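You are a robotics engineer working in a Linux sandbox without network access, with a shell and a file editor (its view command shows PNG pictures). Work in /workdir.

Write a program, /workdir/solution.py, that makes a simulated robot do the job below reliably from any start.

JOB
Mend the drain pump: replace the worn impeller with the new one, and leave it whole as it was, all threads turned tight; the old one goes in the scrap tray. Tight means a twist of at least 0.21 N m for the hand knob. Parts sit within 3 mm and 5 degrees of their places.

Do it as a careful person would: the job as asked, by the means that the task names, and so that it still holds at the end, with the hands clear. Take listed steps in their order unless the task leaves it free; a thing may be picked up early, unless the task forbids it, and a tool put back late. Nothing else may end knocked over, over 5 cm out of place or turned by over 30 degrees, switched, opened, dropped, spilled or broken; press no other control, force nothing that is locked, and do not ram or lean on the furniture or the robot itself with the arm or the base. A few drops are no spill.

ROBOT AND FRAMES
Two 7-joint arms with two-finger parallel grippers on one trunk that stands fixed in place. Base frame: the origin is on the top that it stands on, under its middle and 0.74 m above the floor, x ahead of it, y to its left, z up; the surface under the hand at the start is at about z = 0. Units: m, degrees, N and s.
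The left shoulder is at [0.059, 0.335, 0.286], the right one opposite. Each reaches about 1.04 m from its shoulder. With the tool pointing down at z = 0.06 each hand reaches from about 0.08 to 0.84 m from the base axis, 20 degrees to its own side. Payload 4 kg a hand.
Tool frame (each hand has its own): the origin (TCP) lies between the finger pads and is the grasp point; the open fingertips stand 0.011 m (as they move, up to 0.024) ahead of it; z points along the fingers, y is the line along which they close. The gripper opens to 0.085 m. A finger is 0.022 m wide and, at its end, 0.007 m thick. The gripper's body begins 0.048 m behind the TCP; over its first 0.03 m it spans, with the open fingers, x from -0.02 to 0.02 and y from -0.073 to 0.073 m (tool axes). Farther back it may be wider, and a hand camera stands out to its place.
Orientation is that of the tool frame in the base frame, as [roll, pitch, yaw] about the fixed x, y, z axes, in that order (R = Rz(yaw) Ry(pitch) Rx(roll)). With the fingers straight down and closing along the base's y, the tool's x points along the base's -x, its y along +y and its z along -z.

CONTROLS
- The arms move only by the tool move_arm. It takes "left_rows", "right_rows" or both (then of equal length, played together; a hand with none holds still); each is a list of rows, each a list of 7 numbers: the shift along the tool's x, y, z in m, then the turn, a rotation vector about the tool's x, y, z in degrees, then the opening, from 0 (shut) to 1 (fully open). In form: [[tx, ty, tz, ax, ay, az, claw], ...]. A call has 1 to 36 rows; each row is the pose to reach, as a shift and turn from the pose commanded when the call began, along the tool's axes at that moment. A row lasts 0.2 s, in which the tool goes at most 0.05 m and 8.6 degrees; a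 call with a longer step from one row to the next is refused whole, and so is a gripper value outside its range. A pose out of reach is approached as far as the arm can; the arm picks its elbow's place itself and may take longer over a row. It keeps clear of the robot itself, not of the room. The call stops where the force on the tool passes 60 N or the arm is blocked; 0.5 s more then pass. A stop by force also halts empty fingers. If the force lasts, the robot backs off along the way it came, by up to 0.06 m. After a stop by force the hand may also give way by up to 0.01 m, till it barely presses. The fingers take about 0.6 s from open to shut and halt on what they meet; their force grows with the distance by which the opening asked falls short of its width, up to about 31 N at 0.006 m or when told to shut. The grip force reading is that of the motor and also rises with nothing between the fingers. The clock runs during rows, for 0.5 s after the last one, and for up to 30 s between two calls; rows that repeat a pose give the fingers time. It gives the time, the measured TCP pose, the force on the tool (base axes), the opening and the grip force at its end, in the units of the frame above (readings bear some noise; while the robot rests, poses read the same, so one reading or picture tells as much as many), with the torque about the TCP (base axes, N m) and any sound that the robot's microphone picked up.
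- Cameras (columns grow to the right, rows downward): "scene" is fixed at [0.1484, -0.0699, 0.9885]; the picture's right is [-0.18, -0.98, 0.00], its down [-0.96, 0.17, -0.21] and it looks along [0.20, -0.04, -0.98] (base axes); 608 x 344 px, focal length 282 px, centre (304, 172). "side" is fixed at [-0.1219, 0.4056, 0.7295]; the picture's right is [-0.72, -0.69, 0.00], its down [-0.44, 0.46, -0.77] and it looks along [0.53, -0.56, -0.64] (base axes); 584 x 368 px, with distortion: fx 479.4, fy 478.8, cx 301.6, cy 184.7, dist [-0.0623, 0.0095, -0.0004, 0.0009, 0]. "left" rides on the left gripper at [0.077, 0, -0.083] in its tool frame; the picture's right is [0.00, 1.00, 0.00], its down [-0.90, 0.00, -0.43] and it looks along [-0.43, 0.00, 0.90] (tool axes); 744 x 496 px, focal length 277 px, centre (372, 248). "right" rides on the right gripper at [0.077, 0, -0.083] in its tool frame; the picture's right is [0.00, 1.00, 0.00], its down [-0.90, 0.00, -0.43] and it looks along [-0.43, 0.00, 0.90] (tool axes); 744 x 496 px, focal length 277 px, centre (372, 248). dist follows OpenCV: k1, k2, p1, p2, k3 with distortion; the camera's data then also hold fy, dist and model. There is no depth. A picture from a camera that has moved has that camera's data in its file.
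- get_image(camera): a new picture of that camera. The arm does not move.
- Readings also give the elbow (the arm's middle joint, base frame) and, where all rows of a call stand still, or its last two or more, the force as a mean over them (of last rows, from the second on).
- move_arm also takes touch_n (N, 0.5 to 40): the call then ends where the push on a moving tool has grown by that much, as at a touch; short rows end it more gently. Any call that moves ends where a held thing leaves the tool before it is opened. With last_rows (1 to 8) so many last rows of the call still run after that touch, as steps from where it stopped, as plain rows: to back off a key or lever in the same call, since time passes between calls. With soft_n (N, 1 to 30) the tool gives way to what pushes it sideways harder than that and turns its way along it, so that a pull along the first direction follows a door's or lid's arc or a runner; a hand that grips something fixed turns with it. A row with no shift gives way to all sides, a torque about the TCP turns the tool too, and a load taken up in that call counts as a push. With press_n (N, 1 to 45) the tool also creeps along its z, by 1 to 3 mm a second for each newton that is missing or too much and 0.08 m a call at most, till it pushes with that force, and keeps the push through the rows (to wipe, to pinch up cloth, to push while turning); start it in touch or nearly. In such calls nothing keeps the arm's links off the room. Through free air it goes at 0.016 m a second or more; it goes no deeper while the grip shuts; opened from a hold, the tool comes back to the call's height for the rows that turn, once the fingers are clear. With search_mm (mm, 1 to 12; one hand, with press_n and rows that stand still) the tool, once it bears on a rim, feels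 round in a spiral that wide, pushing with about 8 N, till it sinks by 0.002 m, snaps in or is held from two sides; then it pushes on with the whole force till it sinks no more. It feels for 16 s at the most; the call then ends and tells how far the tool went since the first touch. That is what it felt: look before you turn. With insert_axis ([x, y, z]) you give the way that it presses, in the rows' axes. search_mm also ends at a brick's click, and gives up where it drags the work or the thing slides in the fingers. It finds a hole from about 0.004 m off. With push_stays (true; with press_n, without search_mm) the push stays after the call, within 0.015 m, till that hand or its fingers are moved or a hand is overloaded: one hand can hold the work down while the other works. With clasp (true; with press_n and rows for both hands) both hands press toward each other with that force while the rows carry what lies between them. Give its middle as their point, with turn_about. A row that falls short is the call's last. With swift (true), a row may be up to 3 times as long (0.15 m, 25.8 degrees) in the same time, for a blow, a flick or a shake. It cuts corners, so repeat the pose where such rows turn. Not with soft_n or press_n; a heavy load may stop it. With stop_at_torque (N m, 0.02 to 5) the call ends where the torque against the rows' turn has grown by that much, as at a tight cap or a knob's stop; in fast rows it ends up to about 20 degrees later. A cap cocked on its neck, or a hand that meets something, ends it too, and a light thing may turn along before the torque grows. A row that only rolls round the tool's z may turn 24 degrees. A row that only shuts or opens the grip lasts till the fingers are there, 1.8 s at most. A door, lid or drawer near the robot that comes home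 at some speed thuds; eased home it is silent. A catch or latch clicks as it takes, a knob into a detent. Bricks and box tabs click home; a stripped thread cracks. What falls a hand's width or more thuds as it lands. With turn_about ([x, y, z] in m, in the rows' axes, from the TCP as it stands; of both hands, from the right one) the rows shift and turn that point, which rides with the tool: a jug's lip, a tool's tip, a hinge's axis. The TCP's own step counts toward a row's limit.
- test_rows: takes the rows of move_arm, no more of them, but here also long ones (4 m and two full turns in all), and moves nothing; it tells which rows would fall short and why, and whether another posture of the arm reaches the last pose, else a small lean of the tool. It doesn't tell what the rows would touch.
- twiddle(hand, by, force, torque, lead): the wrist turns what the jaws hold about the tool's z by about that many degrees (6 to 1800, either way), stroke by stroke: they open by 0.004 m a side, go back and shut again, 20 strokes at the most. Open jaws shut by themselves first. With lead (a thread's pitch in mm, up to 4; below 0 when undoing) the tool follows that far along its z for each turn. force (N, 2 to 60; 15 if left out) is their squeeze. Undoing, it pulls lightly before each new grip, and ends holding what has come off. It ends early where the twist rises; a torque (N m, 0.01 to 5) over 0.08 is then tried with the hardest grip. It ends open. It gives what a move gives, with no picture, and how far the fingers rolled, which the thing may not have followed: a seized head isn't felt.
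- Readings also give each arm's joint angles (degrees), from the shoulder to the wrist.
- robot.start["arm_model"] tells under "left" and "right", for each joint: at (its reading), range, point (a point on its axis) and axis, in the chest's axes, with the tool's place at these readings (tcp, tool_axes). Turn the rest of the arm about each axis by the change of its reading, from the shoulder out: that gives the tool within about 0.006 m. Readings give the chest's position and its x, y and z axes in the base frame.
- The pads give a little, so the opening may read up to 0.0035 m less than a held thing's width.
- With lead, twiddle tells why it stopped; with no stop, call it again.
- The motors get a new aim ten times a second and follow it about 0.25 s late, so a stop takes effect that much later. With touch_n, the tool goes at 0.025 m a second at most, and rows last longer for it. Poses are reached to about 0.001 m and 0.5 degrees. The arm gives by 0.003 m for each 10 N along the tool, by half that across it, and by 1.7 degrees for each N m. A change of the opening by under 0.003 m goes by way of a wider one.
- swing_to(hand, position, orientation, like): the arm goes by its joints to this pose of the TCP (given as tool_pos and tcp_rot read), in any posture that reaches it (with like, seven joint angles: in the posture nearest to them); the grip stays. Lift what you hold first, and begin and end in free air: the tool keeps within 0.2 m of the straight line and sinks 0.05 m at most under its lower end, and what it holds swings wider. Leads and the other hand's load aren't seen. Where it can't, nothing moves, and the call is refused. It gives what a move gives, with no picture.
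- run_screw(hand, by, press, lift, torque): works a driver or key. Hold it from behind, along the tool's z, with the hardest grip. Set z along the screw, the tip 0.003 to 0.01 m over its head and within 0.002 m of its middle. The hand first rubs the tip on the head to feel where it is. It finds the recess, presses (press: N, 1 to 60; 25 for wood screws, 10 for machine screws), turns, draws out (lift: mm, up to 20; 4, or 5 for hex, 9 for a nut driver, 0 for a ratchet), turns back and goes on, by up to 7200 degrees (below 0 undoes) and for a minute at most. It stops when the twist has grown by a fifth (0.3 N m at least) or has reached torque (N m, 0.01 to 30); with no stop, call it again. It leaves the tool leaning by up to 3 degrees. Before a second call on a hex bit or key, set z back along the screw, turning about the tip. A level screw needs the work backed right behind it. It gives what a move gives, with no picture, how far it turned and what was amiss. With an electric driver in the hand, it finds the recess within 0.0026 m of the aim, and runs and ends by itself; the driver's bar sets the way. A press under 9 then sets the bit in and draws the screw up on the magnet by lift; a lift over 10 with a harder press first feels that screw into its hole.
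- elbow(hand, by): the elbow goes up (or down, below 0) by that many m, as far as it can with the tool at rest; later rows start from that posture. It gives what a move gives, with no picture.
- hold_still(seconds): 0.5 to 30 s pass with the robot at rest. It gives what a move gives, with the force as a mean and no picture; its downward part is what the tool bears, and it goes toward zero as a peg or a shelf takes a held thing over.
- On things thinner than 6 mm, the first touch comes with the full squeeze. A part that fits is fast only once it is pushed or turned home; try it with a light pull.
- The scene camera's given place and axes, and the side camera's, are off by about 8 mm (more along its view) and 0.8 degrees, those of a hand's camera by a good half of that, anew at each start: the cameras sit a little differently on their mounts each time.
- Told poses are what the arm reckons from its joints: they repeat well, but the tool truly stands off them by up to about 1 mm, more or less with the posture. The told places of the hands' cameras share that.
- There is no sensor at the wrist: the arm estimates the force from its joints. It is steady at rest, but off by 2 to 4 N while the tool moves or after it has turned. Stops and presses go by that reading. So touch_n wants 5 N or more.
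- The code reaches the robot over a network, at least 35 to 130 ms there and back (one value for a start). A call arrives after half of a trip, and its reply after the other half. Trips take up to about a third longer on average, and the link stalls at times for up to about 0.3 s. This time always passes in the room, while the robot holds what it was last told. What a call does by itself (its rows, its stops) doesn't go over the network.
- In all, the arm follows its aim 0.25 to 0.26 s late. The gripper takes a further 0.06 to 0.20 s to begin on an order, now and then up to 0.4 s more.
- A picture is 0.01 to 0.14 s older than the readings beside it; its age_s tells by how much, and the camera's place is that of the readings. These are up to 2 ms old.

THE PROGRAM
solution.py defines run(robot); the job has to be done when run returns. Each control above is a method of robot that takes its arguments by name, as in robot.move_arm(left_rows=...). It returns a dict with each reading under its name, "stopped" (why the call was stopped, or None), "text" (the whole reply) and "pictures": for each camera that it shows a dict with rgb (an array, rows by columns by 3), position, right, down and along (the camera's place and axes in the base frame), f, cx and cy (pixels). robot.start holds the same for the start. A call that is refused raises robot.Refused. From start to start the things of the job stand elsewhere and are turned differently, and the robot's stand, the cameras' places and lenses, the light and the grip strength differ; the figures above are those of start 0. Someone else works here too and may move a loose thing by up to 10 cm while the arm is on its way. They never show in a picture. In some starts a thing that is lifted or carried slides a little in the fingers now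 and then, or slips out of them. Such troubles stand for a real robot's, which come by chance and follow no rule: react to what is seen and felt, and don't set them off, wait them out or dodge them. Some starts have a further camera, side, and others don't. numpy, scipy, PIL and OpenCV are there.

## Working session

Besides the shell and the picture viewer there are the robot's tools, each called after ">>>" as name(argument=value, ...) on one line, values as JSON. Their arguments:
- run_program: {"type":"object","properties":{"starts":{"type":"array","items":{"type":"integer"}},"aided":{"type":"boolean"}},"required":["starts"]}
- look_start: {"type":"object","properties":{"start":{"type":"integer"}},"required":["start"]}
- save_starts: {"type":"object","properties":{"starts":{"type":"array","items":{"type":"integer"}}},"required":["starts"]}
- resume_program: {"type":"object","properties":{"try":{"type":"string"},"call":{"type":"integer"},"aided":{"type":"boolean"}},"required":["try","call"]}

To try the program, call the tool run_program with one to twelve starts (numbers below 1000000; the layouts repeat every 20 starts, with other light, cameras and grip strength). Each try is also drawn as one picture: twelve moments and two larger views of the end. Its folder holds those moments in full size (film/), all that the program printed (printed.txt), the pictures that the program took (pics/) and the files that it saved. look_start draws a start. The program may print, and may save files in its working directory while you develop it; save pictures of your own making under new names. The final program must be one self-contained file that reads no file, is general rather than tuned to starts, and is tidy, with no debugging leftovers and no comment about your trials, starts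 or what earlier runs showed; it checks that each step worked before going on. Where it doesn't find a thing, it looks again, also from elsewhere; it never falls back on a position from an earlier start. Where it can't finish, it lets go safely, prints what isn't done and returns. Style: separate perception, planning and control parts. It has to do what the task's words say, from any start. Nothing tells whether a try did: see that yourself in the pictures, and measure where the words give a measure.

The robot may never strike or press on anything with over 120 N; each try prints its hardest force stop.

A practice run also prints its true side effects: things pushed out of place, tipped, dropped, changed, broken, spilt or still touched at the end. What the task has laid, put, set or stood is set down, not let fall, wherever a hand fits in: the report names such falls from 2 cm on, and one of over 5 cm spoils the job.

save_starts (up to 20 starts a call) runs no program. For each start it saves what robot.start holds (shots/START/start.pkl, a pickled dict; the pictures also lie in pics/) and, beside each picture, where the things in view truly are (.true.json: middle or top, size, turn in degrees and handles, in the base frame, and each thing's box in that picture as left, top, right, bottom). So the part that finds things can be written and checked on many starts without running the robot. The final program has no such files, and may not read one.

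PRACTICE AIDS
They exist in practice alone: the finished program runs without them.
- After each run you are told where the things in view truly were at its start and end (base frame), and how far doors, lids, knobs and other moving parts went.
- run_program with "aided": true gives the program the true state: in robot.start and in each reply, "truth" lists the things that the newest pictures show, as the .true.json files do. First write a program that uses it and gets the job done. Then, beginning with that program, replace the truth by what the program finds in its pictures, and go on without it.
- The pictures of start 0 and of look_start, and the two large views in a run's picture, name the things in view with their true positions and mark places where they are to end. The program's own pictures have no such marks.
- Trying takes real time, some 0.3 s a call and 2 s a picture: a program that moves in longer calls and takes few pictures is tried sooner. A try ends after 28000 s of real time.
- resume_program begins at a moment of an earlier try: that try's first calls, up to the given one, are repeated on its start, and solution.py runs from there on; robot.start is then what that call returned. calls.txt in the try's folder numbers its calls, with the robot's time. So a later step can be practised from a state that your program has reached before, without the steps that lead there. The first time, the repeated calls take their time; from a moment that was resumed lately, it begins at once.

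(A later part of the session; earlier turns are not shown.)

```bash
cd /workdir && cat src/b_models.py src/d_scene.py
```

```text
# ======================================================================================
# What the things look like.  Each origin lies in the middle of the thing's foot.
# ======================================================================================

ALONG_X = pose_of(axes=[[0, 0, 1], [1, 0, 0], [0, 1, 0]])
ALONG_Y = pose_of(axes=[[1, 0, 0], [0, 0, -1], [0, 1, 0]])

IMPELLER_SEAT = pose_of((0, 0, 0.064))
HOUSING_SEAT = pose_of((0, 0, 0.058))
PLATE_SEAT = pose_of((0, 0, 0.0998))
KNOB_SEATS = [pose_of((0, y, 0.104)) for y in (0.046, -0.046)]
LEDGES = (0.058, 0.104)
TRAY_FLOOR = 0.004
THREAD_PITCH = 0.001
THREAD_LENGTH = 0.006

KNOB = Shape([Prism(circle(lambda a: 0.0145 + 0.0015 * np.cos(5 * a), corners=60), 0.0107, 0.025,
                    spacing=0.001, fillet=0.0016),
              Prism(circle(0.008, corners=24), 0.0, 0.011, spacing=0.001)], period=72)
PLATE = Shape([Prism(rectangle(0.044, 0.128), 0.0, 0.004, spacing=0.002, fillet=0.0006)]
              + [Prism(rectangle(0.003, 0.051, x=x), 0.002, 0.016, spacing=0.002, fillet=0.0006)
                 for x in (0.0205, -0.0205)], period=180)
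HOUSING = Shape([Prism(circle(0.0292), 0.0, 0.042, "top", fillet=0.0005),
                 Prism(circle(0.0121), 0.038, 0.072, fillet=0.002),
                 Prism(circle(0.0083), 0.072, 0.0722, "rim", spacing=0.001),
                 Prism(circle(0.009, y=0.0167), -0.056, -0.025, frame=ALONG_X)])
IMPELLER = Shape([Prism(circle(0.021), 0.0, 0.0035, fillet=0.0005),
                  Prism(circle(0.0075), 0.002, 0.028, "top", fillet=0.002),
                  Prism(rectangle(0.041, 0.003), 0.002, 0.012, "top"),
                  Prism(rectangle(0.003, 0.041), 0.002, 0.012, "top")], period=90)
TRAY = Shape([Prism(rectangle(0.109, 0.109, fillet=0.014), 0.0235, 0.0235, "rim", spacing=0.004)]
             + [Prism(rectangle(0.002, 0.100, x=0.052), 0.0, 0.021, "nothing", pose_of(yaw=yaw))
                for yaw in (0, 90, 180, 270)], period=90)
LEAFLET = Shape([Prism([(0, 0), (0.193, 0), (0.0965, 0.265)], -0.21, 0.21, frame=ALONG_Y, spacing=0.008)])
LEAFLET_FOOT = Prism(rectangle(0.02, 0.42, x=0.01), 0.0, 0.001, spacing=0.004)
PUMP_BASE = Shape([Prism(rectangle(0.0797, 0.1158, x=-0.004, fillet=0.012), 0.052, 0.058, spacing=0.003, fillet=0.001),
                   Prism(rectangle(0.098, 0.122, x=0.011), 0.0, 0.012, "nothing"),
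                   Prism(rectangle(0.024, 0.166), 0.0, 0.005, "nothing"),
                   Prism(rectangle(0.080, 0.060, x=0.015), 0.012, 0.046, "nothing"),
                   Prism(circle(0.003, corners=8), 0.058, 0.085, "nothing")]
                  + [Prism(rectangle(0.008, 0.003, -0.038, y), 0.058, 0.082, "nothing") for y in (0.012, -0.012)]
                  + [Prism(circle(0.003, *seat[:2, 3], corners=8), 0.058, 0.113, "nothing") for seat in KNOB_SEATS])
PUMP = Shape(PLATE.moved(PLATE_SEAT) + HOUSING.moved(HOUSING_SEAT) + PUMP_BASE.prisms
             + [Prism(circle(0.017, corners=12), 0.0, 0.025, "nothing", seat) for seat in KNOB_SEATS])
COLUMN = Shape([Prism(circle(0.06, corners=12), 0.0, 0.35, "nothing")])
WRIST = Shape([Prism(rectangle(0.075, 0.05, x=0.0675), -0.115, -0.070, spacing=0.012),
               Prism(circle(0.05, corners=12), -0.36, -0.090, spacing=0.025)])


def fingertips(opening):
    """How far the fingertips stand ahead of the tool's origin."""
    return 0.0247 - 1.25 * opening ** 2 - 85 * opening ** 4


@lru_cache(maxsize=32)
def hand_shape(opening):
    """The fingers and their links in the tool frame."""
    half, tip = opening / 2, fingertips(opening)
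    pad = np.array([(half, tip), (half, tip - 0.040), (half + 0.016, tip - 0.040), (half + 0.008, tip)])
    link = np.array([(half, tip - 0.042), (0.0, -0.052), (0.0, -0.090), (0.073, -0.090), (half + 0.026, tip - 0.044)])
    return Shape([Prism(outline * (side, 1), -width, width, frame=ALONG_X, spacing=0.008)
                  for outline, width in ((pad, 0.011), (link, 0.018)) for side in (1, -1)])


@dataclass
class Grip:
    """How a part is held."""
    height: float   # of the gripped point over the part's foot
    depth: float    # of that point ahead of the tool's origin
    width: float    # what the opening reads with the part held
    opening: float  # of the fingers on their way to the part and away from it
    yaws: range     # of the tool against the part
    draw: float     # how far the part must rise to be clear of its seat
    spin: float     # how far it may turn between the pads
    frame: np.ndarray = field(default_factory=pose_of)  # in which height and yaws are meant

    def tool(self, pose, yaw=0.0, angle=0.0):
        """The tool's pose on a part at this pose, at an angle to the part's axis."""
        return backed(pose @ self.frame @ hand_down((0, 0, self.height), yaw, angle), self.depth)


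KNOB_GRIP = Grip(0.0125, 0.020, 0.030, 0.039, range(-180, 180, 36), 0.015, 2)
PLATE_GRIP = Grip(0.006, 0.0175, 0.044, 0.058, range(-90, 180, 180), 0.040, 0.5)
OUTLET_GRIP = Grip(0.052, 0.018, 0.024, 0.040, range(-180, 180, 30), 0.045, 10)
HUB_GRIP = Grip(0.022, 0.016, 0.015, 0.030, range(-180, 180, 30), 0.028, 10)
OUTLET_END_GRIP = replace(OUTLET_GRIP, height=0.059, yaws=range(-180, 180, 15))
SHELL_GRIP = replace(OUTLET_END_GRIP, height=0.026, depth=0.015, width=0.058, opening=0.072)
DISC_GRIP = replace(HUB_GRIP, height=0.004, depth=0.017, width=0.042, opening=0.056, yaws=range(-180, 180, 15))
RIB_GRIPS = [replace(PLATE_GRIP, height=0.0205, depth=0.015, width=0.016, opening=0.030,
                     frame=pose_of((0, y, 0.008), yaw) @ tipped(90)) for y in (0, 0.02, -0.02) for yaw in (0, 180)]




TABLE_MIDDLE, TABLE_SPAN = pose_of((0.35, 0.0)), 0.42


class Thing:
    """Something on the table.  A part of the pump also has a seat in the pump's frame, and grips:
    the first is for fitting it, the others for picking it up after a fall."""

    def __init__(self, name, seat=None, *grips):
        self.name, self.look, self.seat, self.grips = name, LOOKS[name], seat, grips
        self.pose, self.grip = None, grips[0] if grips else None
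        self.seated = self.fell = False

    def is_at(self, pose):
        return apart(self.pose, pose) < (0.003 if self.grips else 0.01)

    @property
    def upright(self):
        return tilt_of(self.pose) < 5

    @property
    def middle(self):
        return apply(self.pose, self.look.shape.middle)

    @property
    def lowest(self):
        return apply(self.pose, self.look.shape.corners)[:, 2].min()


class Scene:
    """Where everything was last seen; load is the part in the hand and held its pose in the tool frame."""

    def __init__(self, columns):
        self.columns = [(COLUMN, pose_of(column)) for column in columns]
        self.pump, self.load, self.held = None, None, None
        self.leaflet, self.tray = Thing("leaflet"), Thing("scrap tray")
        self.new = Thing("new impeller", IMPELLER_SEAT, HUB_GRIP, DISC_GRIP)
        self.worn = Thing("worn impeller", IMPELLER_SEAT, HUB_GRIP, DISC_GRIP)
        self.housing = Thing("pump housing", HOUSING_SEAT, OUTLET_GRIP, OUTLET_END_GRIP, SHELL_GRIP)
        self.plate = Thing("clamp plate", PLATE_SEAT, PLATE_GRIP, *RIB_GRIPS)
        self.knobs = [Thing("hand knob", seat, KNOB_GRIP) for seat in KNOB_SEATS]
        self.things = [self.leaflet, self.tray, self.new, self.worn, self.housing, self.plate, *self.knobs]

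    def place_pump(self, pose):
        self.pump = pose
        for part in (self.worn, self.housing, self.plate, *self.knobs):
            part.pose, part.seated = self.seat(part), True

    def seat(self, part):
        return self.pump @ part.seat

    def bodies(self, but=None):
        """Shape and pose of all that stands on the table."""
        things = [(thing.look.shape, thing.pose) for thing in self.things if thing not in (but, self.load)]
        return [(shape, pose) for shape, pose in self.columns + [(PUMP_BASE, self.pump)] + things if pose is not None]

    def views_of(self, thing, views):
        return [view.behind(self.bodies(but=thing)) for view in views]

    def note(self, thing, pose):
        """Record a sighting, if there is one, squared up with the table or the seat that bears the thing."""
        if pose is None:
            return False
        thing.pose, thing.seated = pose, False
        if thing.upright:
            x, y, z = pose[:3, 3]
            thing.pose = pose_of((x, y, z if z > 0.0025 else 0), yaw_of(pose))
        if thing.upright and thing.grips:
            seat = self.seat(thing)
            play = THREAD_LENGTH if thing in self.knobs else 0.0
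            if apart(pose, seat) < 0.004 and -0.0045 < pose[2, 3] - seat[2, 3] < 0.0045 + play:
                thing.pose, thing.seated = pose_of(seat[:3, 3], yaw_of(pose)), True
        return True

    def sight(self, thing, views):
        """Look for an upright thing where it was, in its seat and all over the table; tell if it was found."""
        views = self.views_of(thing, views)
        places = [(self.seat(thing), 0.006)] if thing.grips else []
        if thing.pose is not None:
            places = [(thing.pose, 0.012)] + places + [(at_height(thing.pose, 0), 0.13)]
        return any(self.note(thing, find(thing.look, views, around, span, rise=0.005 * (around[2, 3] > 0.01)))
                   for around, span in places + [(TABLE_MIDDLE, TABLE_SPAN)])

    def sight_fallen(self, part, views, around, span):
        """Look for a part that lies any way up within span of a place, on the table or on the pump."""
        around = pose_of(around[:2])
        ledges = LEDGES if apart(around, self.pump) < span + 0.06 else ()
        areas = [(around, span)] + [(raised(self.pump, ledge), 0.08) for ledge in ledges]
        guesses = [] if part.pose is None else [part.pose]
        return self.note(part, find_fallen(part.look, self.views_of(part, views), areas, guesses))

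    def has_moved(self, part, view):
        views = self.views_of(part, [view])
        if views[0].shows(apply(part.pose, part.look.inside)).mean() < 0.4:
            return False
        pose = fit(part.look, part.pose, views, (0.003, 0.003, 0, 0, 0, 4))
        return pose is None or not part.is_at(pose)

    def sight_load(self, view):
        """See how the load has moved between the fingers."""
        part, tips = self.load, view.tool @ pose_of((0, 0, self.load.grip.depth))
        pose = find_held(part.look, view.tool @ self.held, self.views_of(part, [view]), tips, part.grip.spin)
        if pose is not None:
            self.held = np.linalg.inv(view.tool) @ pose

    def sits_true(self, part):
        turn = wrap(yaw_of(part.pose) - yaw_of(self.seat(part)), part.look.shape.period)
        return part.seated and (part in self.knobs or abs(turn) < 4)

    def looks_whole(self, views):
        pose = fit(LOOKS["pump"], self.pump, views, (0.003, 0.003, 0.003, 0, 0, 4))
        return (pose is not None and apart(pose, self.pump) < 0.003
                and all(self.sight(part, views) and self.sits_true(part) for part in (self.plate, *self.knobs)))

    def stands_aside(self, part):
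        return part.upright and part.lowest < TRAY_FLOOR and not self.in_tray(part)

    def in_tray(self, part):
        x, y, _ = apply(np.linalg.inv(self.tray.pose), part.middle)
        return max(abs(x), abs(y)) < 0.04 and part.lowest < 2 * TRAY_FLOOR

    def bare(self, points, views):
        """Whether each point looks like plain table top in most of the pictures that show it."""
        votes = [view.shows(points) * (brownness(sample(view.hues, view.project(points))) - 0.5) for view in views]
        return np.sum(votes, axis=0) > 0
```

```bash
cd /workdir && cat src/c_vision.py
```

```text
# ======================================================================================
# Perception
# ======================================================================================

BY_CHANCE, CONVINCING = 0.25, 0.42
HOPS = np.array([0.002, 0.002, 0.003, 5, 5, 5])
ANY_WAY = (0.01, 0.01, 0.005, 10, 10, 10)


class Mount:
    """How a camera sits on its hand: the told place in the tool frame, and that place's error."""

    DOUBT = np.array([0.004, 0.004, 0.008, 0.5, 0.5, 0.5])

    def __init__(self, picture, tool):
        axes = np.array([picture[key] for key in ("right", "down", "along")]).T
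        self.told = np.linalg.inv(tool) @ pose_of(picture["position"], axes=turned(rotvec_of(axes)))
        self.error = np.zeros(6)


def sample(image, pixels):
    """Bilinear values at pixels (..., 2)."""
    grid = pixels.reshape(len(pixels), -1, 2).astype(np.float32)
    values = cv2.remap(image, grid, None, cv2.INTER_LINEAR, borderMode=cv2.BORDER_REPLICATE)
    return values.reshape(pixels.shape[:-1] + image.shape[2:])


def edge_field(tones):
    """Each pixel's edge direction as a doubled-angle vector, of length 1 for a clear edge."""
    logs = np.log(tones + 30)
    dx = cv2.Scharr(logs, cv2.CV_32F, 1, 0, scale=1 / 32)
    dy = cv2.Scharr(logs, cv2.CV_32F, 0, 1, scale=1 / 32)
    xx, yy, xy = (dx * dx).sum(axis=2), (dy * dy).sum(axis=2), (dx * dy).sum(axis=2)
    return np.dstack([xx - yy, 2 * xy]) / (xx + yy + 0.04 ** 2)[..., None]


def doubled(normals):
    return np.c_[normals[:, 0] ** 2 - normals[:, 1] ** 2, 2 * normals[:, 0] * normals[:, 1]]


def hues_beside_wood(tones):
    """How much warmer and how much redder each pixel is than the table in the same picture."""
    logs = np.log(tones + 8)
    hues = logs[..., :1] - logs[..., [2, 1]]
    wooden = (hues[..., 0] > 0.3) & (hues[..., 1] < 0.35) & (tones[..., 0] > 60)
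    return np.ascontiguousarray(hues - (np.median(hues[wooden], axis=0) if wooden.any() else 0))


def ramp(value, none, full):
    return np.clip((value - none) / (full - none), 0, 1)


def greyness(hues):
    return ramp(hues[..., 0], -0.08, -0.24) * ramp(hues[..., 0], -0.9, -0.7)


def blueness(hues):
    return ramp(hues[..., 0], -0.6, -0.8)


def redness(hues):
    return ramp(hues[..., 1], 0.12, 0.3)


def brownness(hues):
    return ramp(hues[..., 0], -0.2, -0.05) * ramp(hues[..., 1], 0.45, 0.3)


class Look:
    """How a thing is recognised: its shape, its tint, and one level outline as a landmark.

    The landmark repeats after a turn by period (0 if it is round); sides picks a part of it.
    rests lists how the thing may lie after a fall: the tilt of its axis, and its spin about that.
    """

    def __init__(self, shape, tint, landmark, period, sides=None, rests=()):
        self.shape, self.tint, self.period, self.rests = shape, tint, period, [(0, 0), *rests]
        self.height = landmark.corners[:, 2].max()
        used = np.isin(landmark.side_of, sides or landmark.side_of)
        self.ring, self.outward = landmark.ring[used], landmark.outward[landmark.side_of[used]]
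        self.radius = np.linalg.norm(self.ring, axis=1).max()
        self.cell = max(0.0015, self.radius / 60)
        self.inside = np.insert(self.ring - 2.5 * self.cell * self.outward, 2, landmark.corners[:, 2].mean(), axis=1)

    def template(self, yaw):
        axes = pose_of(yaw=yaw)[:2, :2]
        ring, outward = self.ring @ axes.T / self.cell, self.outward @ axes.T
        half = int(self.radius / self.cell) + 4
        template = np.zeros((2 * half + 1, 2 * half + 1, 3), np.float32)
        for shift, layers, value in ((0, slice(2), doubled(outward)), (-2, 2, 1), (2, 2, -1)):
            i, j = (np.round(ring + shift * outward).astype(int) + half).T
            np.add.at(template, (j, i, layers), value)
        return template / len(ring)

    def template_yaws(self):
        return np.arange(0, self.period or 1, np.degrees(2 * self.cell / self.radius))


class View:
    """One picture with its camera, and the bodies known to stand in its way."""

    def __init__(self, picture, tool, mount, screens):
        self.rgb = np.asarray(picture["rgb"], np.float32)
        self.tones = cv2.GaussianBlur(self.rgb, (0, 0), 0.7)
        self.field = edge_field(self.tones)
        self.hues = hues_beside_wood(self.tones)
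        self.focal, self.middle = picture["f"], np.array([picture["cx"], picture["cy"]]) - 0.5
        self.tool, self.mount, self.screens = tool, mount, screens

    @property
    def pose(self):
        return self.tool @ self.mount.told @ nudged(np.eye(4), self.mount.error)

    def behind(self, bodies):
        view = copy.copy(self)
        view.screens = self.screens + bodies
        return view

    def project(self, points):
        local = apply(np.linalg.inv(self.pose), points)
        return self.middle + self.focal * local[..., :2] / np.maximum(local[..., 2:], 1e-3)

    def shows(self, points):
        pixels = self.project(points)
        seen = np.all((pixels > 3) & (pixels < np.array(self.rgb.shape[1::-1]) - 4), axis=1)
        for shape, pose in self.screens:
            seen[seen] = shape.exits(pose, points[seen], self.pose[:3, 3], 0.0015) == 0
        return seen

    def outline(self, shape, pose):
        """The visible edge points of a body: in space, in the picture, and their normals there."""
        points, ways = shape.edges(pose, self.pose[:3, 3])
        seen = self.shows(points)
        points, ways = points[seen], ways[seen]
        pixels = self.project(points)
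        run = self.project(points + 1e-4 * ways) - pixels
        run /= np.linalg.norm(run, axis=1, keepdims=True) + 1e-12
        return points, pixels, np.c_[run[:, 1], -run[:, 0]]

    def edge_scores(self, shape, pose, shifts):
        points, _, normals = self.outline(shape, pose)
        if not len(points):
            return np.zeros((len(shifts), 0))
        return (sample(self.field, self.project(points + shifts[:, None])) * doubled(normals)).sum(axis=2)

    def nearest_edges(self, pixels, normals, reach):
        """How far along each normal the likeliest edge lies, and how clear it is (0 to 1)."""
        steps = np.arange(-reach - 1, reach + 1.25, 0.5)
        profile = sample(self.tones, pixels[:, None] + steps[:, None] * normals[:, None])
        slope = np.linalg.norm(profile[:, 2:] - profile[:, :-2], axis=2)
        before, here, after = slope[:, :-2], slope[:, 1:-1], slope[:, 2:]
        steps = steps[2:-2]
        merit = np.where((here >= before) & (here > after), here, 0) * np.exp(-(steps / reach) ** 2)
        best = np.arange(len(pixels)), merit.argmax(axis=1)
        bend = np.minimum(before[best] - 2 * here[best] + after[best], -1e-6)
        offset = steps[best[1]] + 0.25 * np.clip((before[best] - after[best]) / bend, -1, 1)
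        return offset, merit[best] ** 2 / (merit[best] ** 2 + 12.0 ** 2)


def refine(shape, pose, views, doubt, change=np.zeros(6), mount=None):
    """The change of pose that pulls a body's edges onto those in the pictures.

    doubt says how far the pose may be off along and about the base axes.  With a mount, that
    camera's error is adjusted too.
    """
    scale = np.r_[doubt, Mount.DOUBT if mount else np.zeros(6)]
    for reach in (4, 3, 2, 2, 1.5):
        now = nudged(pose, change)
        state = np.r_[change, mount.error if mount else np.zeros(6)] / np.maximum(scale, 1e-12)
        matrix, vector = np.eye(12), -state
        for view in views:
            points, pixels, normals = view.outline(shape, now)
            if len(points) < 10:
                continue
            offset, clarity = view.nearest_edges(pixels, normals, reach)
            weight = clarity / (1 + (3 * offset / reach) ** 2) ** 2
            local = apply(np.linalg.inv(view.pose), points)
            pull = np.c_[normals, -(normals * local[:, :2]).sum(axis=1) / local[:, 2]] * view.focal / local[:, 2:]
            base_pull = pull @ view.pose[:3, :3].T
            rows = scale * np.c_[base_pull, np.radians(np.cross(points - now[:3, 3], base_pull)),
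                                 -pull, -np.radians(np.cross(local, pull))]
            matrix += rows.T @ (weight[:, None] * rows)
            vector += rows.T @ (weight * offset)
        step = scale * np.linalg.solve(matrix, vector)
        change = change + step[:6]
        if mount:
            mount.error = mount.error + step[6:]
    return change


def edge_scores(look, pose, views, shifts=np.zeros((1, 3))):
    """For each shift of the pose and each visible point of the thing's edges, how well the picture bears it out."""
    return np.hstack([view.edge_scores(look.shape, pose, shifts) for view in views])


def support(look, pose, views):
    return (edge_scores(look, pose, views) - BY_CHANCE).sum()


def tint_match(look, pose, views):
    """How well the thing's tint is seen where it would be at this pose, from 0 to 1."""
    inside = apply(pose, look.inside)
    seen = np.array([view.shows(inside) for view in views])
    tints = np.array([look.tint(sample(view.hues, view.project(inside))) for view in views])
    return ramp(tints[seen].mean(), 0.1, 0.5) if seen.any(axis=0).mean() >= 0.25 else 0.0


def tinted_support(look, pose, views):
    return (edge_scores(look, pose, views) * tint_match(look, pose, views) - BY_CHANCE).sum()


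def agreement(look, pose, views):
    """How well edges and tint bear out the thing at this pose, from 0 to 1."""
    edges = edge_scores(look, pose, views)
    return edges.mean() * tint_match(look, pose, views) if edges.size >= 25 else 0.0


def likeliest(look, poses, views):
    return max(poses, key=partial(support, look, views=views), default=None)


def best_turn(look, pose, views, turns):
    return likeliest(look, [pose @ pose_of(yaw=turn) for turn in turns], views)


def fit(look, pose, views, doubt):
    """The best supported pose close to a given one, or None if the thing isn't there."""
    hops = [sign * hop for hop in np.diag(HOPS * (np.array(doubt) >= HOPS)) if hop.any() for sign in (1, -1)]
    change = refine(look.shape, pose, views, doubt)
    for _ in range(4):
        rivals = [change] + [refine(look.shape, pose, views, doubt, change + hop) for hop in hops]
        supports = [support(look, nudged(pose, rival), views) for rival in rivals]
        if max(supports) <= supports[0] + 0.02 * abs(supports[0]):
            break
        change = rivals[np.argmax(supports)]
    pose = nudged(pose, change)
    return pose if agreement(look, pose, views) >= CONVINCING else None


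def plan_view(look, views, grid):
    """Edges and tint at the points of a level grid, averaged over the pictures that show them."""
    coarse = grid[1::3, 1::3]
    layers, count = 0.0, 0.0
    for view in views:
        seen = view.shows(coarse.reshape(-1, 3)).reshape(coarse.shape[:2]).astype(np.float32)
        seen = cv2.resize(seen, grid.shape[1::-1])[..., None]
        pixels = view.project(grid)
        layers += seen * np.dstack([edge_field(sample(view.tones, pixels)), look.tint(sample(view.hues, pixels))])
        count += seen
    return layers / np.maximum(count, 1)


def peaks(score, least, spacing):
    """Row and column of the few highest peaks."""
    for _ in range(6):
        j, i = np.unravel_index(score.argmax(), score.shape)
        if score[j, i] <= least:
            return
        yield j, i
        cv2.circle(score, (int(i), int(j)), spacing, -1.0, -1)


def candidates(look, views, around, span):
    """The likeliest upright poses of a thing within span of a place and level with it."""
    steps = np.arange(-span - look.radius - 4 * look.cell, span + look.radius + 5 * look.cell, look.cell)
    grid = np.dstack(np.meshgrid(steps, steps, look.height)) + around[:3, 3]
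    layers = plan_view(look, views, grid)
    best, best_yaw = -1.0, 0.0
    for yaw in look.template_yaws():
        template = look.template(yaw)
        score = cv2.matchTemplate(layers, template, cv2.TM_CCORR)
        best, best_yaw = np.maximum(best, score), np.where(score > best, yaw, best_yaw)
    for j, i in peaks(best, max(0.5, 0.7 * best.max()), 3):
        x, y = grid[j + len(template) // 2, i + len(template) // 2, :2]
        yield pose_of((x, y, around[2, 3]), best_yaw[j, i])


def find(look, views, around, span, rise=0.0):
    """The pose of a thing within span of a place, or None; rise says how far its height may be off."""
    doubt, poses = (0.01, 0.01, rise, 0, 0, 10), []
    for pose in candidates(look, views, around, span):
        pose = best_turn(look, pose, views, np.arange(0, look.shape.period, look.period or 15))
        poses.append(nudged(pose, refine(look.shape, pose, views, doubt)))
    if not poses:
        return None
    pose = likeliest(look, poses, views)
    return fit(look, best_turn(look, pose, views, np.arange(0, look.shape.period, look.period or 2)), views, doubt)


def heaps(look, views, around, span):
    """The places within span of a place, and level with it, where edges and the thing's tint crowd."""
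    steps = np.arange(-span, span, 0.002)
    grid = np.dstack(np.meshgrid(steps, steps, 0.015)) + around[:3, 3]
    crowding = 0.0
    for view in views:
        layers = plan_view(look, [view], grid)
        layers = cv2.GaussianBlur(np.dstack([np.linalg.norm(layers[..., :2], axis=2), layers[..., 2]]), (0, 0), 6)
        crowding += layers.prod(axis=2)
    crowding -= cv2.GaussianBlur(crowding, (0, 0), 15)
    return [raised(pose_of(grid[j, i]), -0.015) for j, i in peaks(crowding, 0.2 * crowding.max(), 12)]


def best_shift(look, pose, views, shifts):
    """The highest support that one of the shifts gives the pose, and the pose so shifted."""
    scores = (edge_scores(look, pose, views, shifts) - BY_CHANCE).sum(axis=1)
    return scores.max(), pose_of(shifts[scores.argmax()]) @ pose


def tumble(look, pose, views):
    """The best supported pose that tipping and shifting lead to, step by step, from a given one."""
    shifts = np.array(list(itertools.product(np.arange(-0.01, 0.011, 0.002), repeat=3)))
    middle = pose_of(look.shape.middle)
    for angle in (30, 20, 20, 10):
        rivals = [pose]
        for x, y in [(0, 0), *circle(angle, corners=8)]:
            rival = pose @ middle @ pose_of(axes=turned((x, y, 0))) @ np.linalg.inv(middle)
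            rival = best_shift(look, rival, views, shifts)[1]
            rivals.append(nudged(rival, refine(look.shape, rival, views, ANY_WAY)))
        pose = best_turn(look, likeliest(look, rivals, views), views, range(0, look.shape.period, 9))
    return pose


def has_room(look, pose, view):
    corners = apply(pose, look.shape.corners)
    return all(shape.distance(place, corners).min() > -0.005 for shape, place in view.screens)


def find_fallen(look, views, areas, guesses):
    """The pose of a thing that lies as guessed or any way up in one of the areas (place and span), or None."""
    steps = np.arange(-0.02, 0.021, 0.002)
    shifts = np.array(list(itertools.product(steps, steps, [0.0])))
    rests = [look.shape.resting(pose_of(yaw=heading) @ tipped(tilt) @ pose_of(yaw=spin))
             for tilt, spin in look.rests for heading in range(0, 360 if tilt % 180 else look.shape.period, 12)]
    poses = [nudged(pose, refine(look.shape, pose, views, ANY_WAY)) for pose in guesses]
    for place in (place for area in areas for place in heaps(look, views, *area)):
        ranked = sorted((best_shift(look, place @ rest, views, shifts) for rest in rests), key=lambda entry: entry[0])
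        rivals = [nudged(pose, refine(look.shape, pose, views, ANY_WAY)) for _, pose in ranked[-6:]]
        poses.append(likeliest(look, rivals, views))
    poses.sort(key=partial(tinted_support, look, views=views))
    poses = [fit(look, tumble(look, pose, views), views, ANY_WAY) for pose in poses[-3:]]
    return likeliest(look, [pose for pose in poses if pose is not None and has_room(look, pose, views[0])], views)


def find_held(look, pose, views, tips, spin):
    """The pose of a thing that may have slid, spun or swung about the fingertips from a given one, or None."""
    best, to_beat = None, 0.0
    for swings, sideways in (([0], [0]), (range(-30, 31, 2), np.arange(-0.005, 0.006, 0.001))):
        slides = np.array(list(itertools.product(sideways, [0], np.arange(-0.010, 0.025, 0.001))))
        frames = [tips @ tipped(swing) for swing in swings]
        slid = [best_shift(look, frame @ np.linalg.inv(tips) @ pose, views, slides @ frame[:3, :3].T) for frame in frames]
        spun = best_turn(look, max(slid, key=lambda entry: entry[0])[1], views, np.linspace(-2, 2, 21) * spin)
        sighting = fit(look, spun, views, (0.0003, 0.0003, 0.004, 0, 0, spin))
        if sighting is not None and agreement(look, sighting, views) > to_beat:
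            best, to_beat = sighting, agreement(look, sighting, views) + 0.1
    return best


def calibrate(mount, pump, views):
    """Work out the camera's mounting error and the pump's pose from views all round the pump."""
    look = LOOKS["pump"]
    sightings = [(view, find(look, [view], pump, 0.03, rise=0.02)) for view in views]
    sightings = [(view, pose) for view, pose in sightings if pose is not None]
    if len(sightings) < 3:
        return None
    rows = np.vstack([np.c_[np.eye(3, 2), -view.pose[:3, :3]] for view, _ in sightings])
    solution = np.linalg.lstsq(rows, np.concatenate([pose[:3, 3] for _, pose in sightings]), rcond=None)[0]
    mount.error[:3] += solution[2:]
    pump = likeliest(look, [pose_of(solution[:2], yaw_of(pose)) for _, pose in sightings], views)
    for _ in range(3):
        pump = nudged(pump, refine(look.shape, pump, views, (0.01, 0.01, 0, 0, 0, 5), mount=mount))
    return pump if min(agreement(look, pump, [view]) for view in views) >= CONVINCING else None


LOOKS = {
    "pump": Look(PUMP, redness, PUMP.prisms[0], 180),
    "leaflet": Look(LEAFLET, greyness, LEAFLET_FOOT, 360, sides=[1]),
    "scrap tray": Look(TRAY, greyness, TRAY.prisms[0], 90),
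    "new impeller": Look(IMPELLER, greyness, IMPELLER.prisms[0], 0, rests=[(121, 0), (121, 45)]),
    "worn impeller": Look(IMPELLER, brownness, IMPELLER.prisms[0], 0, rests=[(121, 0), (121, 45)]),
    "pump housing": Look(HOUSING, greyness, HOUSING.prisms[0], 0, rests=[(90, 112), (90, -112), (121, 90)]),
    "clamp plate": Look(PLATE, redness, PLATE.prisms[0], 180, rests=[(12, 90), (30, 90), (45, 0), (80, 0), (170, 90)]),
    "hand knob": Look(KNOB, blueness, KNOB.prisms[0], 72, rests=[(61, 36), (90, 36), (180, 0)]),
}
```

```bash
cd /workdir && cat e9.py devtail.py ed.py lg.sh t25.py; ls runs | tail -30
```

```text
# ---- development only: lets the load fall on purpose
class Drop: rows = None; scene = None; rng = None
_play = Arm.play
def play(self, poses, opening=None, **opt):
    if Drop.rows is not None and Drop.scene.load and self.claw == 0 and opening is None and not opt and poses:
        if Drop.rows < min(len(poses), 30):
            poses = poses[:Drop.rows + 4]; poses = poses + [poses[-1]] * 2
            rows = self.rows(poses, 0)
            for row in rows['right_rows'][Drop.rows:]: row[6] = (Drop.scene.load.grip.width + 0.008) / WIDE_OPEN
            self.reply = self.robot.move_arm(**rows); self.aim = poses[-1]; Drop.rows = None
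            self.reply = self.robot.hold_still(seconds=1.5)
            raise Setback("dropped on purpose")
        Drop.rows = max(0, Drop.rows - len(poses))
    return _play(self, poses, opening, **opt)
Arm.play = play
_lift = Repair.lift
def lift(self, part, held):
    _lift(self, part, held)
    if Drop.rng is None:
        Drop.rng = np.random.default_rng(int(self.arm.robot.start['pictures']['right']['rgb'].sum())); Drop.n = 0
        Drop.when = set(Drop.rng.choice(13, 3, replace=False))
    Drop.scene = self.scene
    Drop.rows = int(Drop.rng.integers(2, 18)) if Drop.n in Drop.when else None
    Drop.n += 1
Repair.lift = lift


# ---- development logging (not part of the final program)
import builtins, pickle, time, traceback
_run = run
def run(robot):
    np.set_printoptions(suppress=True); log = open('log.txt', 'w'); DATA = []; S = {'truth': None, 't': 0}
    def say(*a): builtins.print('%6.1f' % S['t'], *a, file=log, flush=True)
    def both(*a): say(*a); builtins.print('%6.1f' % S['t'], *a)
    globals()['print'] = both
    def P(p): return 'None' if p is None else '(%.1f %.1f %.1f y%.1f t%.0f)' % (*(p[:3, 3] * 1000), yaw_of(p), tilt_of(p))
    def truth(name, near):
        T = [t for t in S['truth'] or [] if t['name'] == name]
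        if not T or near is None: return ''
        t = min(T, key=lambda t: np.linalg.norm(np.array(t['centre'][:2]) - near[:2, 3]))
        p = pose_of((*t['centre'][:2], t['foot_top_z'][0]), t['yaw'] + (0 if 'knob' in name else 90))
        p = p @ pose_of((0.0138, 0)) if 'housing' in name else p @ pose_of((-0.0965, 0)) if name == 'leaflet' else p
        return 'err(%.1f %.1f %.1f y%.0f) tilt %s' % (*((near - p)[:3, 3] * 1000), wrap(yaw_of(near) - yaw_of(p), LOOKS[name].shape.period), t['tilt'])
    class Proxy:
        Refused = robot.Refused; start = robot.start
        def __getattr__(s, name):
            def call(**kw):
                r = getattr(robot, name)(**kw)
                if name == 'test_rows':
                    if not r['text'].startswith('every'): say('   unreachable', r['text'][:150])
                    return r
                if name == 'get_image':
                    S['truth'] = r.get('truth'); r = {**S['last'], **r}
                    DATA.append(dict(tag='/'.join(f.name for f in traceback.extract_stack()[-6:-2]), t=r['t'], cam={k: v for k, v in r['pictures']['right'].items() if k != 'rgb'}, pos=np.array(r['right_tool_pos']), R=Rotation.from_euler('xyz', r['right_tcp_rot'], degrees=True).as_matrix(), op=r['right_opening'], truth=S['truth'], hand='right'))
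                    return r
                S['t'] = r['t']; S['last'] = {k: v for k, v in r.items() if k != 'pictures'}
                who = [f.name for f in traceback.extract_stack()[:-1] if f.name not in ('play', 'follow', 'wrapped')][-1]
                say('     ', who, len(kw.get('right_rows', [])), np.round(np.array(r['right_tool_pos']) * 1000, 1), r['right_tcp_rot'], 'F', r['right_force'], 'op', r['right_opening'], 'q', np.round(r['right_joint angles']).astype(int).tolist(), *[x[:110] for x in r['text'].split('\n') if not x.startswith(('left', 'right', 'chest', 't:'))])
                return r
            return call
    def hook(cls, name, after):
        f = getattr(cls, name)
        def wrapped(self, *a, **k):
            t = time.process_time(); r = f(self, *a, **k); say('  ', name, *after(self, r, *a), 'pic', len(DATA) - 1, '%.1fs' % (time.process_time() - t)); return r
        setattr(cls, name, wrapped)
    hook(Scene, 'sight', lambda s, r, th, v: (th.name, r, P(th.pose), 'seated' * th.seated, truth(th.name, th.pose), 'a%.2f' % agreement(th.look, th.pose, s.views_of(th, v)) if r else ''))
    hook(Scene, 'sight_fallen', lambda s, r, th, v, *a: (th.name, r, P(th.pose), 'seated' * th.seated, truth(th.name, th.pose), 'a%.2f' % agreement(th.look, th.pose, s.views_of(th, v)) if r else ''))
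    _note = Scene.note
    def note(s, th, p):
        if p is not None: say('   note', th.name, P(p), truth(th.name, p))
        return _note(s, th, p)
    Scene.note = note
    hook(Planner, 'route', lambda s, r, g: ('top %.0f' % (1000 * summit(sum(r, []))), [len(l) for l in r]))
    hook(Scene, 'sight_load', lambda s, r, v: (s.load.name, P(v.tool @ s.held), truth(s.load.name, v.tool @ s.held), 'a%.2f' % agreement(s.load.look, v.tool @ s.held, s.views_of(s.load, [v]))))
    hook(Scene, 'looks_whole', lambda s, r, v: (r, 'a%.2f' % agreement(LOOKS['pump'], s.pump, v)))
    hook(Scene, 'has_moved', lambda s, r, th, v: (th.name, r, truth(th.name, th.pose), 'a%.2f' % agreement(th.look, th.pose, s.views_of(th, [v]))))
    hook(Scene, 'place_pump', lambda s, r, p: (P(p),))
    hook(Planner, 'choose', lambda s, r, *a: (P(r),))
    hook(Repair, 'lower', lambda s, r, *a: ('%.1f' % (r * 1000),))
    hook(Repair, 'find_pump', lambda s, r: (S.update(error=s.arm.mount.error, told=s.arm.mount.told, pump=s.scene.pump), s.arm.mount.error))
    steps = Repair.steps
    def noisy(self):
        for name, f in steps(self):
            yield name, (lambda name=name, f=f: (say('==', name), f()))
    Repair.steps = noisy
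    try: _run(Proxy())
    except Exception: both(traceback.format_exc())
    finally: pickle.dump(DATA, open('data.pkl', 'wb')); S.pop('truth'); pickle.dump(S, open('state.pkl', 'wb')); log.close()
def ed(f,*pairs):
    f='/workdir/'+f; s=open(f).read()
    for a,b in zip(pairs[::2],pairs[1::2]):
        assert s.count(a)==1,(s.count(a),a)
        s=s.replace(a,b)
    open(f,'w').write(s)
def between(f,a,b,new):
    f='/workdir/'+f; s=open(f).read(); i=s.index(a); j=s.index(b,i) if b else len(s); open(f,'w').write(s[:i]+new+s[j:])
#!/bin/bash
# lg.sh RUN from to [pattern]
awk -v a=$2 -v b=$3 '$1+0>=a && $1+0<=b' runs/$1/log.txt | grep -E "${4:-Setback|sight|examine|choose|has_moved|==|lower|unreach|feel}" | cut -c1-170 | sed 's/  */ /g' | uniq
from t17 import *
def case(i,name,pose):
    sc=layout(i); a=A(); pl=Planner(sc,a); a.aim=hand_down((.36,0,.2),200)
    for k in sc.knobs: k.pose=None
    if name!='plate': sc.plate.pose=None
    if name=='worn': sc.housing.pose=None
    p=sc.knobs[0] if name=='knob' else getattr(sc,name); p.pose=pose; t0=time.time()
    try:
        g=pl.grasp(p); sc.load=p; sc.held=np.linalg.inv(g)@p.pose; a.aim=raised(g,.04); room=pl.room(g,p.grip.opening,p)
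        t=pl.onto_table([])
        print(name,'tilt %.0f'%tilt_of(pose),'grip',[p.grip is x for x in p.grips].index(True),'lean %.0f held %.0f roll %.2f room %.1f'%(lean_of(g),lean_of(sc.held),g[2,1],room*1000),'-> lean %.0f tilt %.0f twist %.0f'%(lean_of(t),tilt_of(t@sc.held),a.twist(t)),t[:3,3],'%.1fs'%(time.time()-t0))
    except Setback as e: print(name,'tilt %.0f'%tilt_of(pose),e)
case(10,'plate',pose_of((.2803,.0872,.0205),-15)@tipped(67))
for name,look in (('plate','clamp plate'),('housing','pump housing'),('worn','worn impeller'),('knob','hand knob')):
    L=LOOKS[look]
    for tilt,spin in L.rests+([(90,0)] if name=='plate' else []):
        for h in (0,120,240): case(7,name,pose_of((.3,-.05))@L.shape.resting(pose_of(yaw=h)@tipped(tilt)@pose_of(yaw=spin)))
018_start129
018_start130
018_start131
018_start132
018_start133
018_start134
018_start135
019_start123
020_start0
020_start10
020_start11
020_start12
020_start123
020_start2
020_start4
020_start6
020_start7
020_start9
021_start10
021_start11
021_start12
021_start13
021_start14
021_start15
021_start16
021_start17
021_start18
021_start19
021_start21
021_start6
```

```bash
cd /workdir && cat t17.py; for s in 15 17; do echo == $s; grep -n Setback runs/021_start$s/log.txt | head -20; done
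```

```text
from dev import *
import json,time,pickle
def layout(i):
    T={}
    for f in glob.glob(f'shots/{i}/pics/*.true.json'):
        j=json.load(open(f))
        for t in (j if isinstance(j,list) else j.get('things',j)): T[t['name']]=t
    sc=Scene([(.06,-.33),(.06,.33),(0,0)]); sc.place_pump(pose_of(T['clamp plate']['centre'][:2]))
    for th in (sc.leaflet,sc.tray,sc.new):
        t=T[th.name]; th.pose=pose_of(t['centre'][:2],t['yaw']+90)
    sc.leaflet.pose=sc.leaflet.pose@pose_of((-.0965,0))
    sc.bare=lambda p,v:np.ones(len(p))
    return sc
class A(Arm):
    def __init__(s): s.shoulder=np.array([.06,-.33]); s.claw=0
    opening=0.03
    wrist=property(lambda s:s.twist(s.aim))
    def reaches(s,l): return True
def px(p): return np.c_[(0.45-p[:,1])*450,(0.7-p[:,0])*450].astype(np.int32)
if __name__=='__main__':
  ims=[]
  for i in range(20):
    sc=layout(i); a=A(); pl=Planner(sc,a); im=np.full((330,400,3),255,np.uint8); t0=time.time()
    for p in (*sc.knobs,sc.plate,sc.housing,sc.worn):
        g=p.grip.tool(p.pose,-90); sc.load=p; sc.held=np.linalg.inv(g)@p.pose; a.aim=raised(g,p.grip.draw)
        t=pl.into_tray() if p is sc.worn else pl.onto_table([]); R=pl.route(t); print('%.0f'%(1000*summit(R[1])),end=' '); p.pose=t@sc.held; sc.load=None
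        cv2.polylines(im,[px(np.array([q[:3,3] for l in R for q in l]))],False,(255,0,0) if max(q[2,3] for q in R[1])>.23 else (0,160,0))
    for s,P in sc.bodies(): cv2.polylines(im,[cv2.convexHull(px(apply(P,s.corners)))],True,(0,0,0))
    for r in (.23,.71): cv2.polylines(im,[px(circle(r,.06,-.33))],True,(180,180,255))
    cv2.putText(im,str(i),(5,15),0,.5,(0,0,0)); ims.append(im); print('t%.1f'%(time.time()-t0))
  sheet(ims,'v/m1.png',5)
== 15
192: 334.1 Setback: dropped on purpose
259: 420.5 Setback: dropped on purpose
309: 447.3 Setback: the hand can't get at the hand knob
538: 738.0 Setback: the new impeller has moved
784:1066.3 Setback: dropped on purpose
== 17
192: 339.3 Setback: dropped on purpose
314: 442.7 Setback: the hand can't get at the clamp plate
389: 532.3 Setback: dropped on purpose
687: 898.3 Setback: dropped on purpose
997:1320.6 Setback: the hand knob can't be stood up
1304:1757.7 Setback: the hand knob can't be stood up
```

```bash
cd /workdir && sed -n 259,345p runs/021_start15/log.txt | cut -c1-200 | sed 's/  */ /g'
```

```text
 420.5 Setback: dropped on purpose
 420.5 note hand knob (423.3 81.0 0.0 y0.0 t0) err(202.3 -23.0 0.0 y-31) tilt 180
 421.4 grip 1 [409.9 81. 82.3] [180.0, 29.4, 75.1] F [-1.0, 0.0, 0.3] op 0.0468 q [38, 81, -77, 42, -108, -117, 175]
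 421.4 route top 200 [3] pic 16 0.0s
 422.2 travel 5 [407.9 77. 111.5] [179.6, 29.1, 74.9] F [-1.3, -1.2, 1.0] op 0.0468 q [38, 77, -74, 44, -113, -117, 175]
 422.2 route top 400 [3, 16, 1] pic 16 0.1s
 423.0 travel 3 [407. 76. 122.1] [179.7, 29.1, 74.9] F [-1.5, 0.4, 0.0] op 0.0468 q [38, 76, -72, 43, -114, -118, 176]
 423.0 route top 200 [2, 19, 1] pic 16 0.1s
 423.9 travel 2 [405.7 75.6 132.8] [179.4, 28.6, 74.3] F [0.6, 0.0, 0.9] op 0.0468 q [38, 75, -72, 44, -115, -118, 175]
 423.9 route top 200 [2, 5, 1] pic 17 0.0s
 424.8 travel 2 [404. 74.8 143.1] [179.2, 28.5, 74.3] F [-2.5, -0.1, 0.1] op 0.0468 q [38, 73, -70, 44, -118, -118, 175]
 424.8 route top 200 [2, 13, 1] pic 18 0.1s
 425.7 travel 2 [403.1 73.3 152.6] [178.9, 28.1, 74.1] F [-0.4, -0.5, 0.3] op 0.0468 q [38, 72, -70, 45, -118, -118, 175]
 425.7 sight hand knob False (423.3 81.0 0.0 y0.0 t0) err(49.3 -43.0 0.0 y25) tilt 90 pic 19 2.2s
 425.7 note hand knob (373.3 105.6 2.6 y101.8 t98) err(-0.7 -18.4 2.6 y-17) tilt 90
 425.7 sight_fallen hand knob True (373.3 105.6 2.6 y101.8 t98) err(-0.7 -18.4 2.6 y-17) tilt 90 a0.54 pic 19 15.4s
 425.7 route top 200 [2, 18, 3] pic 19 0.1s
 444.3 travel 2 [401.2 72.5 163.2] [179.0, 28.1, 74.1] F [-0.8, 0.4, 1.4] op 0.0468 q [38, 70, -68, 44, -120, -118, 176]
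 444.3 route top 200 [1, 5, 2] pic 20 0.0s
 445.1 travel 1 [400.3 71.4 175.3] [178.7, 27.6, 73.5] F [-1.3, 2.2, -0.1] op 0.0468 q [38, 69, -66, 45, -122, -118, 175]
 445.1 route top 200 [1, 14, 2] pic 21 0.1s
 446.1 travel 1 [399. 70.3 186.5] [178.4, 27.1, 73.3] F [-1.5, 0.1, 0.7] op 0.0468 q [38, 68, -67, 45, -123, -118, 175]
 447.3 travel 14 [396.1 71.5 185.6] [178.1, 25.9, 76.8] F [-2.4, -0.6, 1.0] op 0.0849 q [37, 68, -71, 49, -119, -117, 175]
 447.3 note hand knob (377.3 112.6 18.2 y-78.8 t92) err(3.3 -11.4 18.2 y18) tilt 90
 447.3 sight_fallen hand knob True (377.3 112.6 18.2 y-78.8 t92) err(3.3 -11.4 18.2 y18) tilt 90 a0.64 pic 22 17.4s
 447.3 == take off hand knob 2
 447.3 choose None pic 22 0.0s
 447.3 route top 200 [1, 7, 5] pic 22 0.0s
 447.3 unreachable right hand would fall short: row 1, 3, 4 (row 1: joint 6, 7 at its end (1 is at the shoulder); short by 0.008 m and 0.0 degrees; another posture of th
 447.3 route top 200 [1, 27, 5] pic 22 0.1s
 447.3 unreachable right hand would fall short: row 1 (row 1: joint 6, 7 at its end (1 is at the shoulder); short by 0.008 m and 0.0 degrees; another posture of the arm 
 447.3 route top 200 [1, 9, 5] pic 22 0.0s
 447.3 unreachable right hand would fall short: row 1, 3, 4 (row 1: joint 6, 7 at its end (1 is at the shoulder); short by 0.008 m and 0.0 degrees; another posture of th
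 447.3 route top 200 [1, 20, 5] pic 22 0.1s
 447.3 unreachable right hand would fall short: row 1 (row 1: joint 6, 7 at its end (1 is at the shoulder); short by 0.008 m and 0.0 degrees; another posture of the arm 
 447.3 route top 200 [1, 25, 5] pic 22 0.1s
 447.3 unreachable right hand would fall short: row 1 (row 1: joint 6, 7 at its end (1 is at the shoulder); short by 0.008 m and 0.0 degrees; another posture of the arm 
 447.3 route top 200 [1, 10, 5] pic 22 0.0s
 447.3 unreachable right hand would fall short: row 1, 3, 4 (row 1: joint 6, 7 at its end (1 is at the shoulder); short by 0.008 m and 0.0 degrees; another posture of th
 447.3 route top 200 [1, 20, 5] pic 22 0.1s
 447.3 unreachable right hand would fall short: row 1 (row 1: joint 6, 7 at its end (1 is at the shoulder); short by 0.008 m and 0.0 degrees; another posture of the arm 
 447.3 route top 200 [1, 8, 5] pic 22 0.0s
 447.3 unreachable right hand would fall short: row 1 (row 1: joint 6, 7 at its end (1 is at the shoulder); short by 0.008 m and 0.0 degrees; another posture of the arm 
 447.3 route top 200 [1, 12, 5] pic 22 0.0s
 447.3 unreachable right hand would fall short: row 1, 5 (row 1: joint 6, 7 at its end (1 is at the shoulder); short by 0.008 m and 0.0 degrees; another posture of the a
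 447.3 route top 200 [1, 7, 5] pic 22 0.0s
 447.3 unreachable right hand would fall short: row 1 (row 1: joint 6, 7 at its end (1 is at the shoulder); short by 0.008 m and 0.0 degrees; another posture of the arm 
 447.3 route top 200 [1, 10, 5] pic 22 0.0s
 447.3 unreachable right hand would fall short: row 1 (row 1: joint 6, 7 at its end (1 is at the shoulder); short by 0.008 m and 0.0 degrees; another posture of the arm 
 447.3 choose None pic 22 0.9s
 447.3 Setback: the hand can't get at the hand knob
 447.3 route top 200 [1] pic 22 0.0s
 467.0 travel 3 [395.6 70.3 192.3] [178.1, 25.8, 76.8] F [-1.2, -0.9, 0.7] op 0.0849 q [37, 67, -71, 48, -120, -118, 175]
 467.0 route top 400 [1, 15, 1] pic 22 0.1s
 468.1 travel 1 [394.4 69.1 200. ] [177.8, 25.5, 76.6] F [-2.1, -0.2, 0.8] op 0.0849 q [37, 66, -70, 49, -121, -118, 175]
 468.9 travel 15 [394.4 69.3 199.8] [177.8, 25.5, 76.6] F [-1.7, -0.7, 0.3] op 0.0849 q [37, 66, -70, 49, -121, -118, 175]
 468.9 route top 200 [1, 19, 1] pic 22 0.1s
 469.7 travel 1 [394.4 69.3 199.8] [177.8, 25.5, 76.6] F [-1.7, -0.5, -0.1] op 0.0849 q [37, 66, -70, 49, -121, -118, 175]
 474.1 travel 19 [375.1 125.3 199.7] [179.8, 0.0, -64.8] F [-1.2, -0.3, 0.8] op 0.0849 q [31, 48, -51, 71, -144, -78, 35]
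 475.2 travel 3 [374.8 124.8 200.3] [179.9, 0.1, -64.7] F [-1.7, -0.5, 0.3] op 0.0849 q [31, 47, -51, 71, -144, -77, 35]
 475.2 route top 200 [1, 16, 1] pic 23 0.1s
 476.2 travel 1 [374.8 124.8 200.2] [179.9, 0.1, -64.7] F [-1.6, -0.7, 0.3] op 0.0849 q [31, 47, -51, 71, -144, -77, 35]
 479.9 travel 16 [374.9 125.3 199.7] [-180.0, 0.1, 55.4] F [-1.7, -0.3, 0.6] op 0.0849 q [25, 58, -76, 71, -125, -88, 144]
 481.1 travel 3 [374.9 125.5 199.7] [-180.0, 0.0, 55.1] F [-2.3, 0.5, 0.2] op 0.0849 q [25, 58, -75, 71, -125, -88, 144]
 481.1 route top 200 [1, 28, 1] pic 24 0.1s
 482.0 travel 1 [374.9 125.5 199.7] [-180.0, 0.0, 55.1] F [-2.1, 0.5, 0.3] op 0.0849 q [25, 58, -75, 71, -125, -88, 144]
 484.8 travel 28 [374.5 124.3 198.9] [180.0, -0.1, 97.4] F [-1.3, 0.2, -0.1] op 0.0849 q [28, 81, -116, 72, -91, -117, 175]
 484.8 note hand knob (375.0 126.0 0.0 y46.4 t0) err(1.0 2.0 0.0 y-1) tilt 90
 484.8 sight hand knob True (375.0 126.0 0.0 y46.4 t0) err(1.0 2.0 0.0 y-1) tilt 90 a0.44 pic 25 3.1s
 484.8 route top 200 [1, 21, 3] pic 25 0.1s
 488.9 travel 1 [374.4 124.5 200.6] [179.9, -0.1, 97.4] F [-1.1, 0.3, 0.4] op 0.0849 q [28, 81, -116, 71, -91, -118, 175]
 493.6 travel 21 [374.5 126. 201. ] [-179.8, 0.0, -64.6] F [-1.2, -0.1, 0.0] op 0.0849 q [25, 61, -80, 71, -121, -91, 22]
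 495.2 travel 5 [374.3 126.2 120.5] [-179.8, 0.0, -64.4] F [-0.5, -1.3, -0.3] op 0.0849 q [24, 66, -77, 77, -116, -84, 18]
 495.2 route top 200 [3, 16, 2] pic 26 0.1s
 496.5 travel 3 [374.1 126.6 201.5] [-179.8, 0.1, -64.4] F [-1.7, 0.4, -0.4] op 0.0849 q [25, 60, -80, 71, -121, -91, 22]
 500.3 travel 16 [374.6 126.2 200.7] [-179.8, 0.1, 55.5] F [-1.0, -0.7, -0.4] op 0.0849 q [25, 69, -95, 70, -108, -102, 137]
 501.6 travel 4 [374.6 126.1 146.3] [-179.8, 0.1, 55.3] F [-1.0, -0.2, 1.0] op 0.0849 q [24, 74, -94, 75, -105, -97, 135]
 501.6 route top 200 [2, 16, 3] pic 27 0.1s
 502.8 travel 2 [375.3 126.1 201.4] [-179.8, 0.0, 55.3] F [-0.9, -0.5, 0.1] op 0.0849 q [25, 69, -95, 70, -109, -101, 137]
 504.7 travel 16 [374.3 125.5 200. ] [179.9, -0.3, 97.3] F [-0.9, 0.3, 0.8] op 0.0849 q [28, 81, -116, 71, -91, -117, 175]
 504.7 note hand knob (376.7 111.7 16.1 y98.5 t92) err(2.7 -12.3 16.1 y-20) tilt 90
 504.7 sight_fallen hand knob True (376.7 111.7 16.1 y98.5 t92) err(2.7 -12.3 16.1 y-20) tilt 90 a0.63 pic 28 10.6s
 504.7 == take off hand knob 2
 504.7 choose None pic 28 0.0s
 504.7 route top 200 [1, 3, 5] pic 28 0.0s
 504.7 unreachable right hand would fall short: row 2, 3 (row 2: joint 6, 7 at its end (1 is at the shoulder); short by 0.007 m and 20.0 degrees; another posture of the 
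 504.7 route top 200 [1, 4, 5] pic 28 0.0s
```

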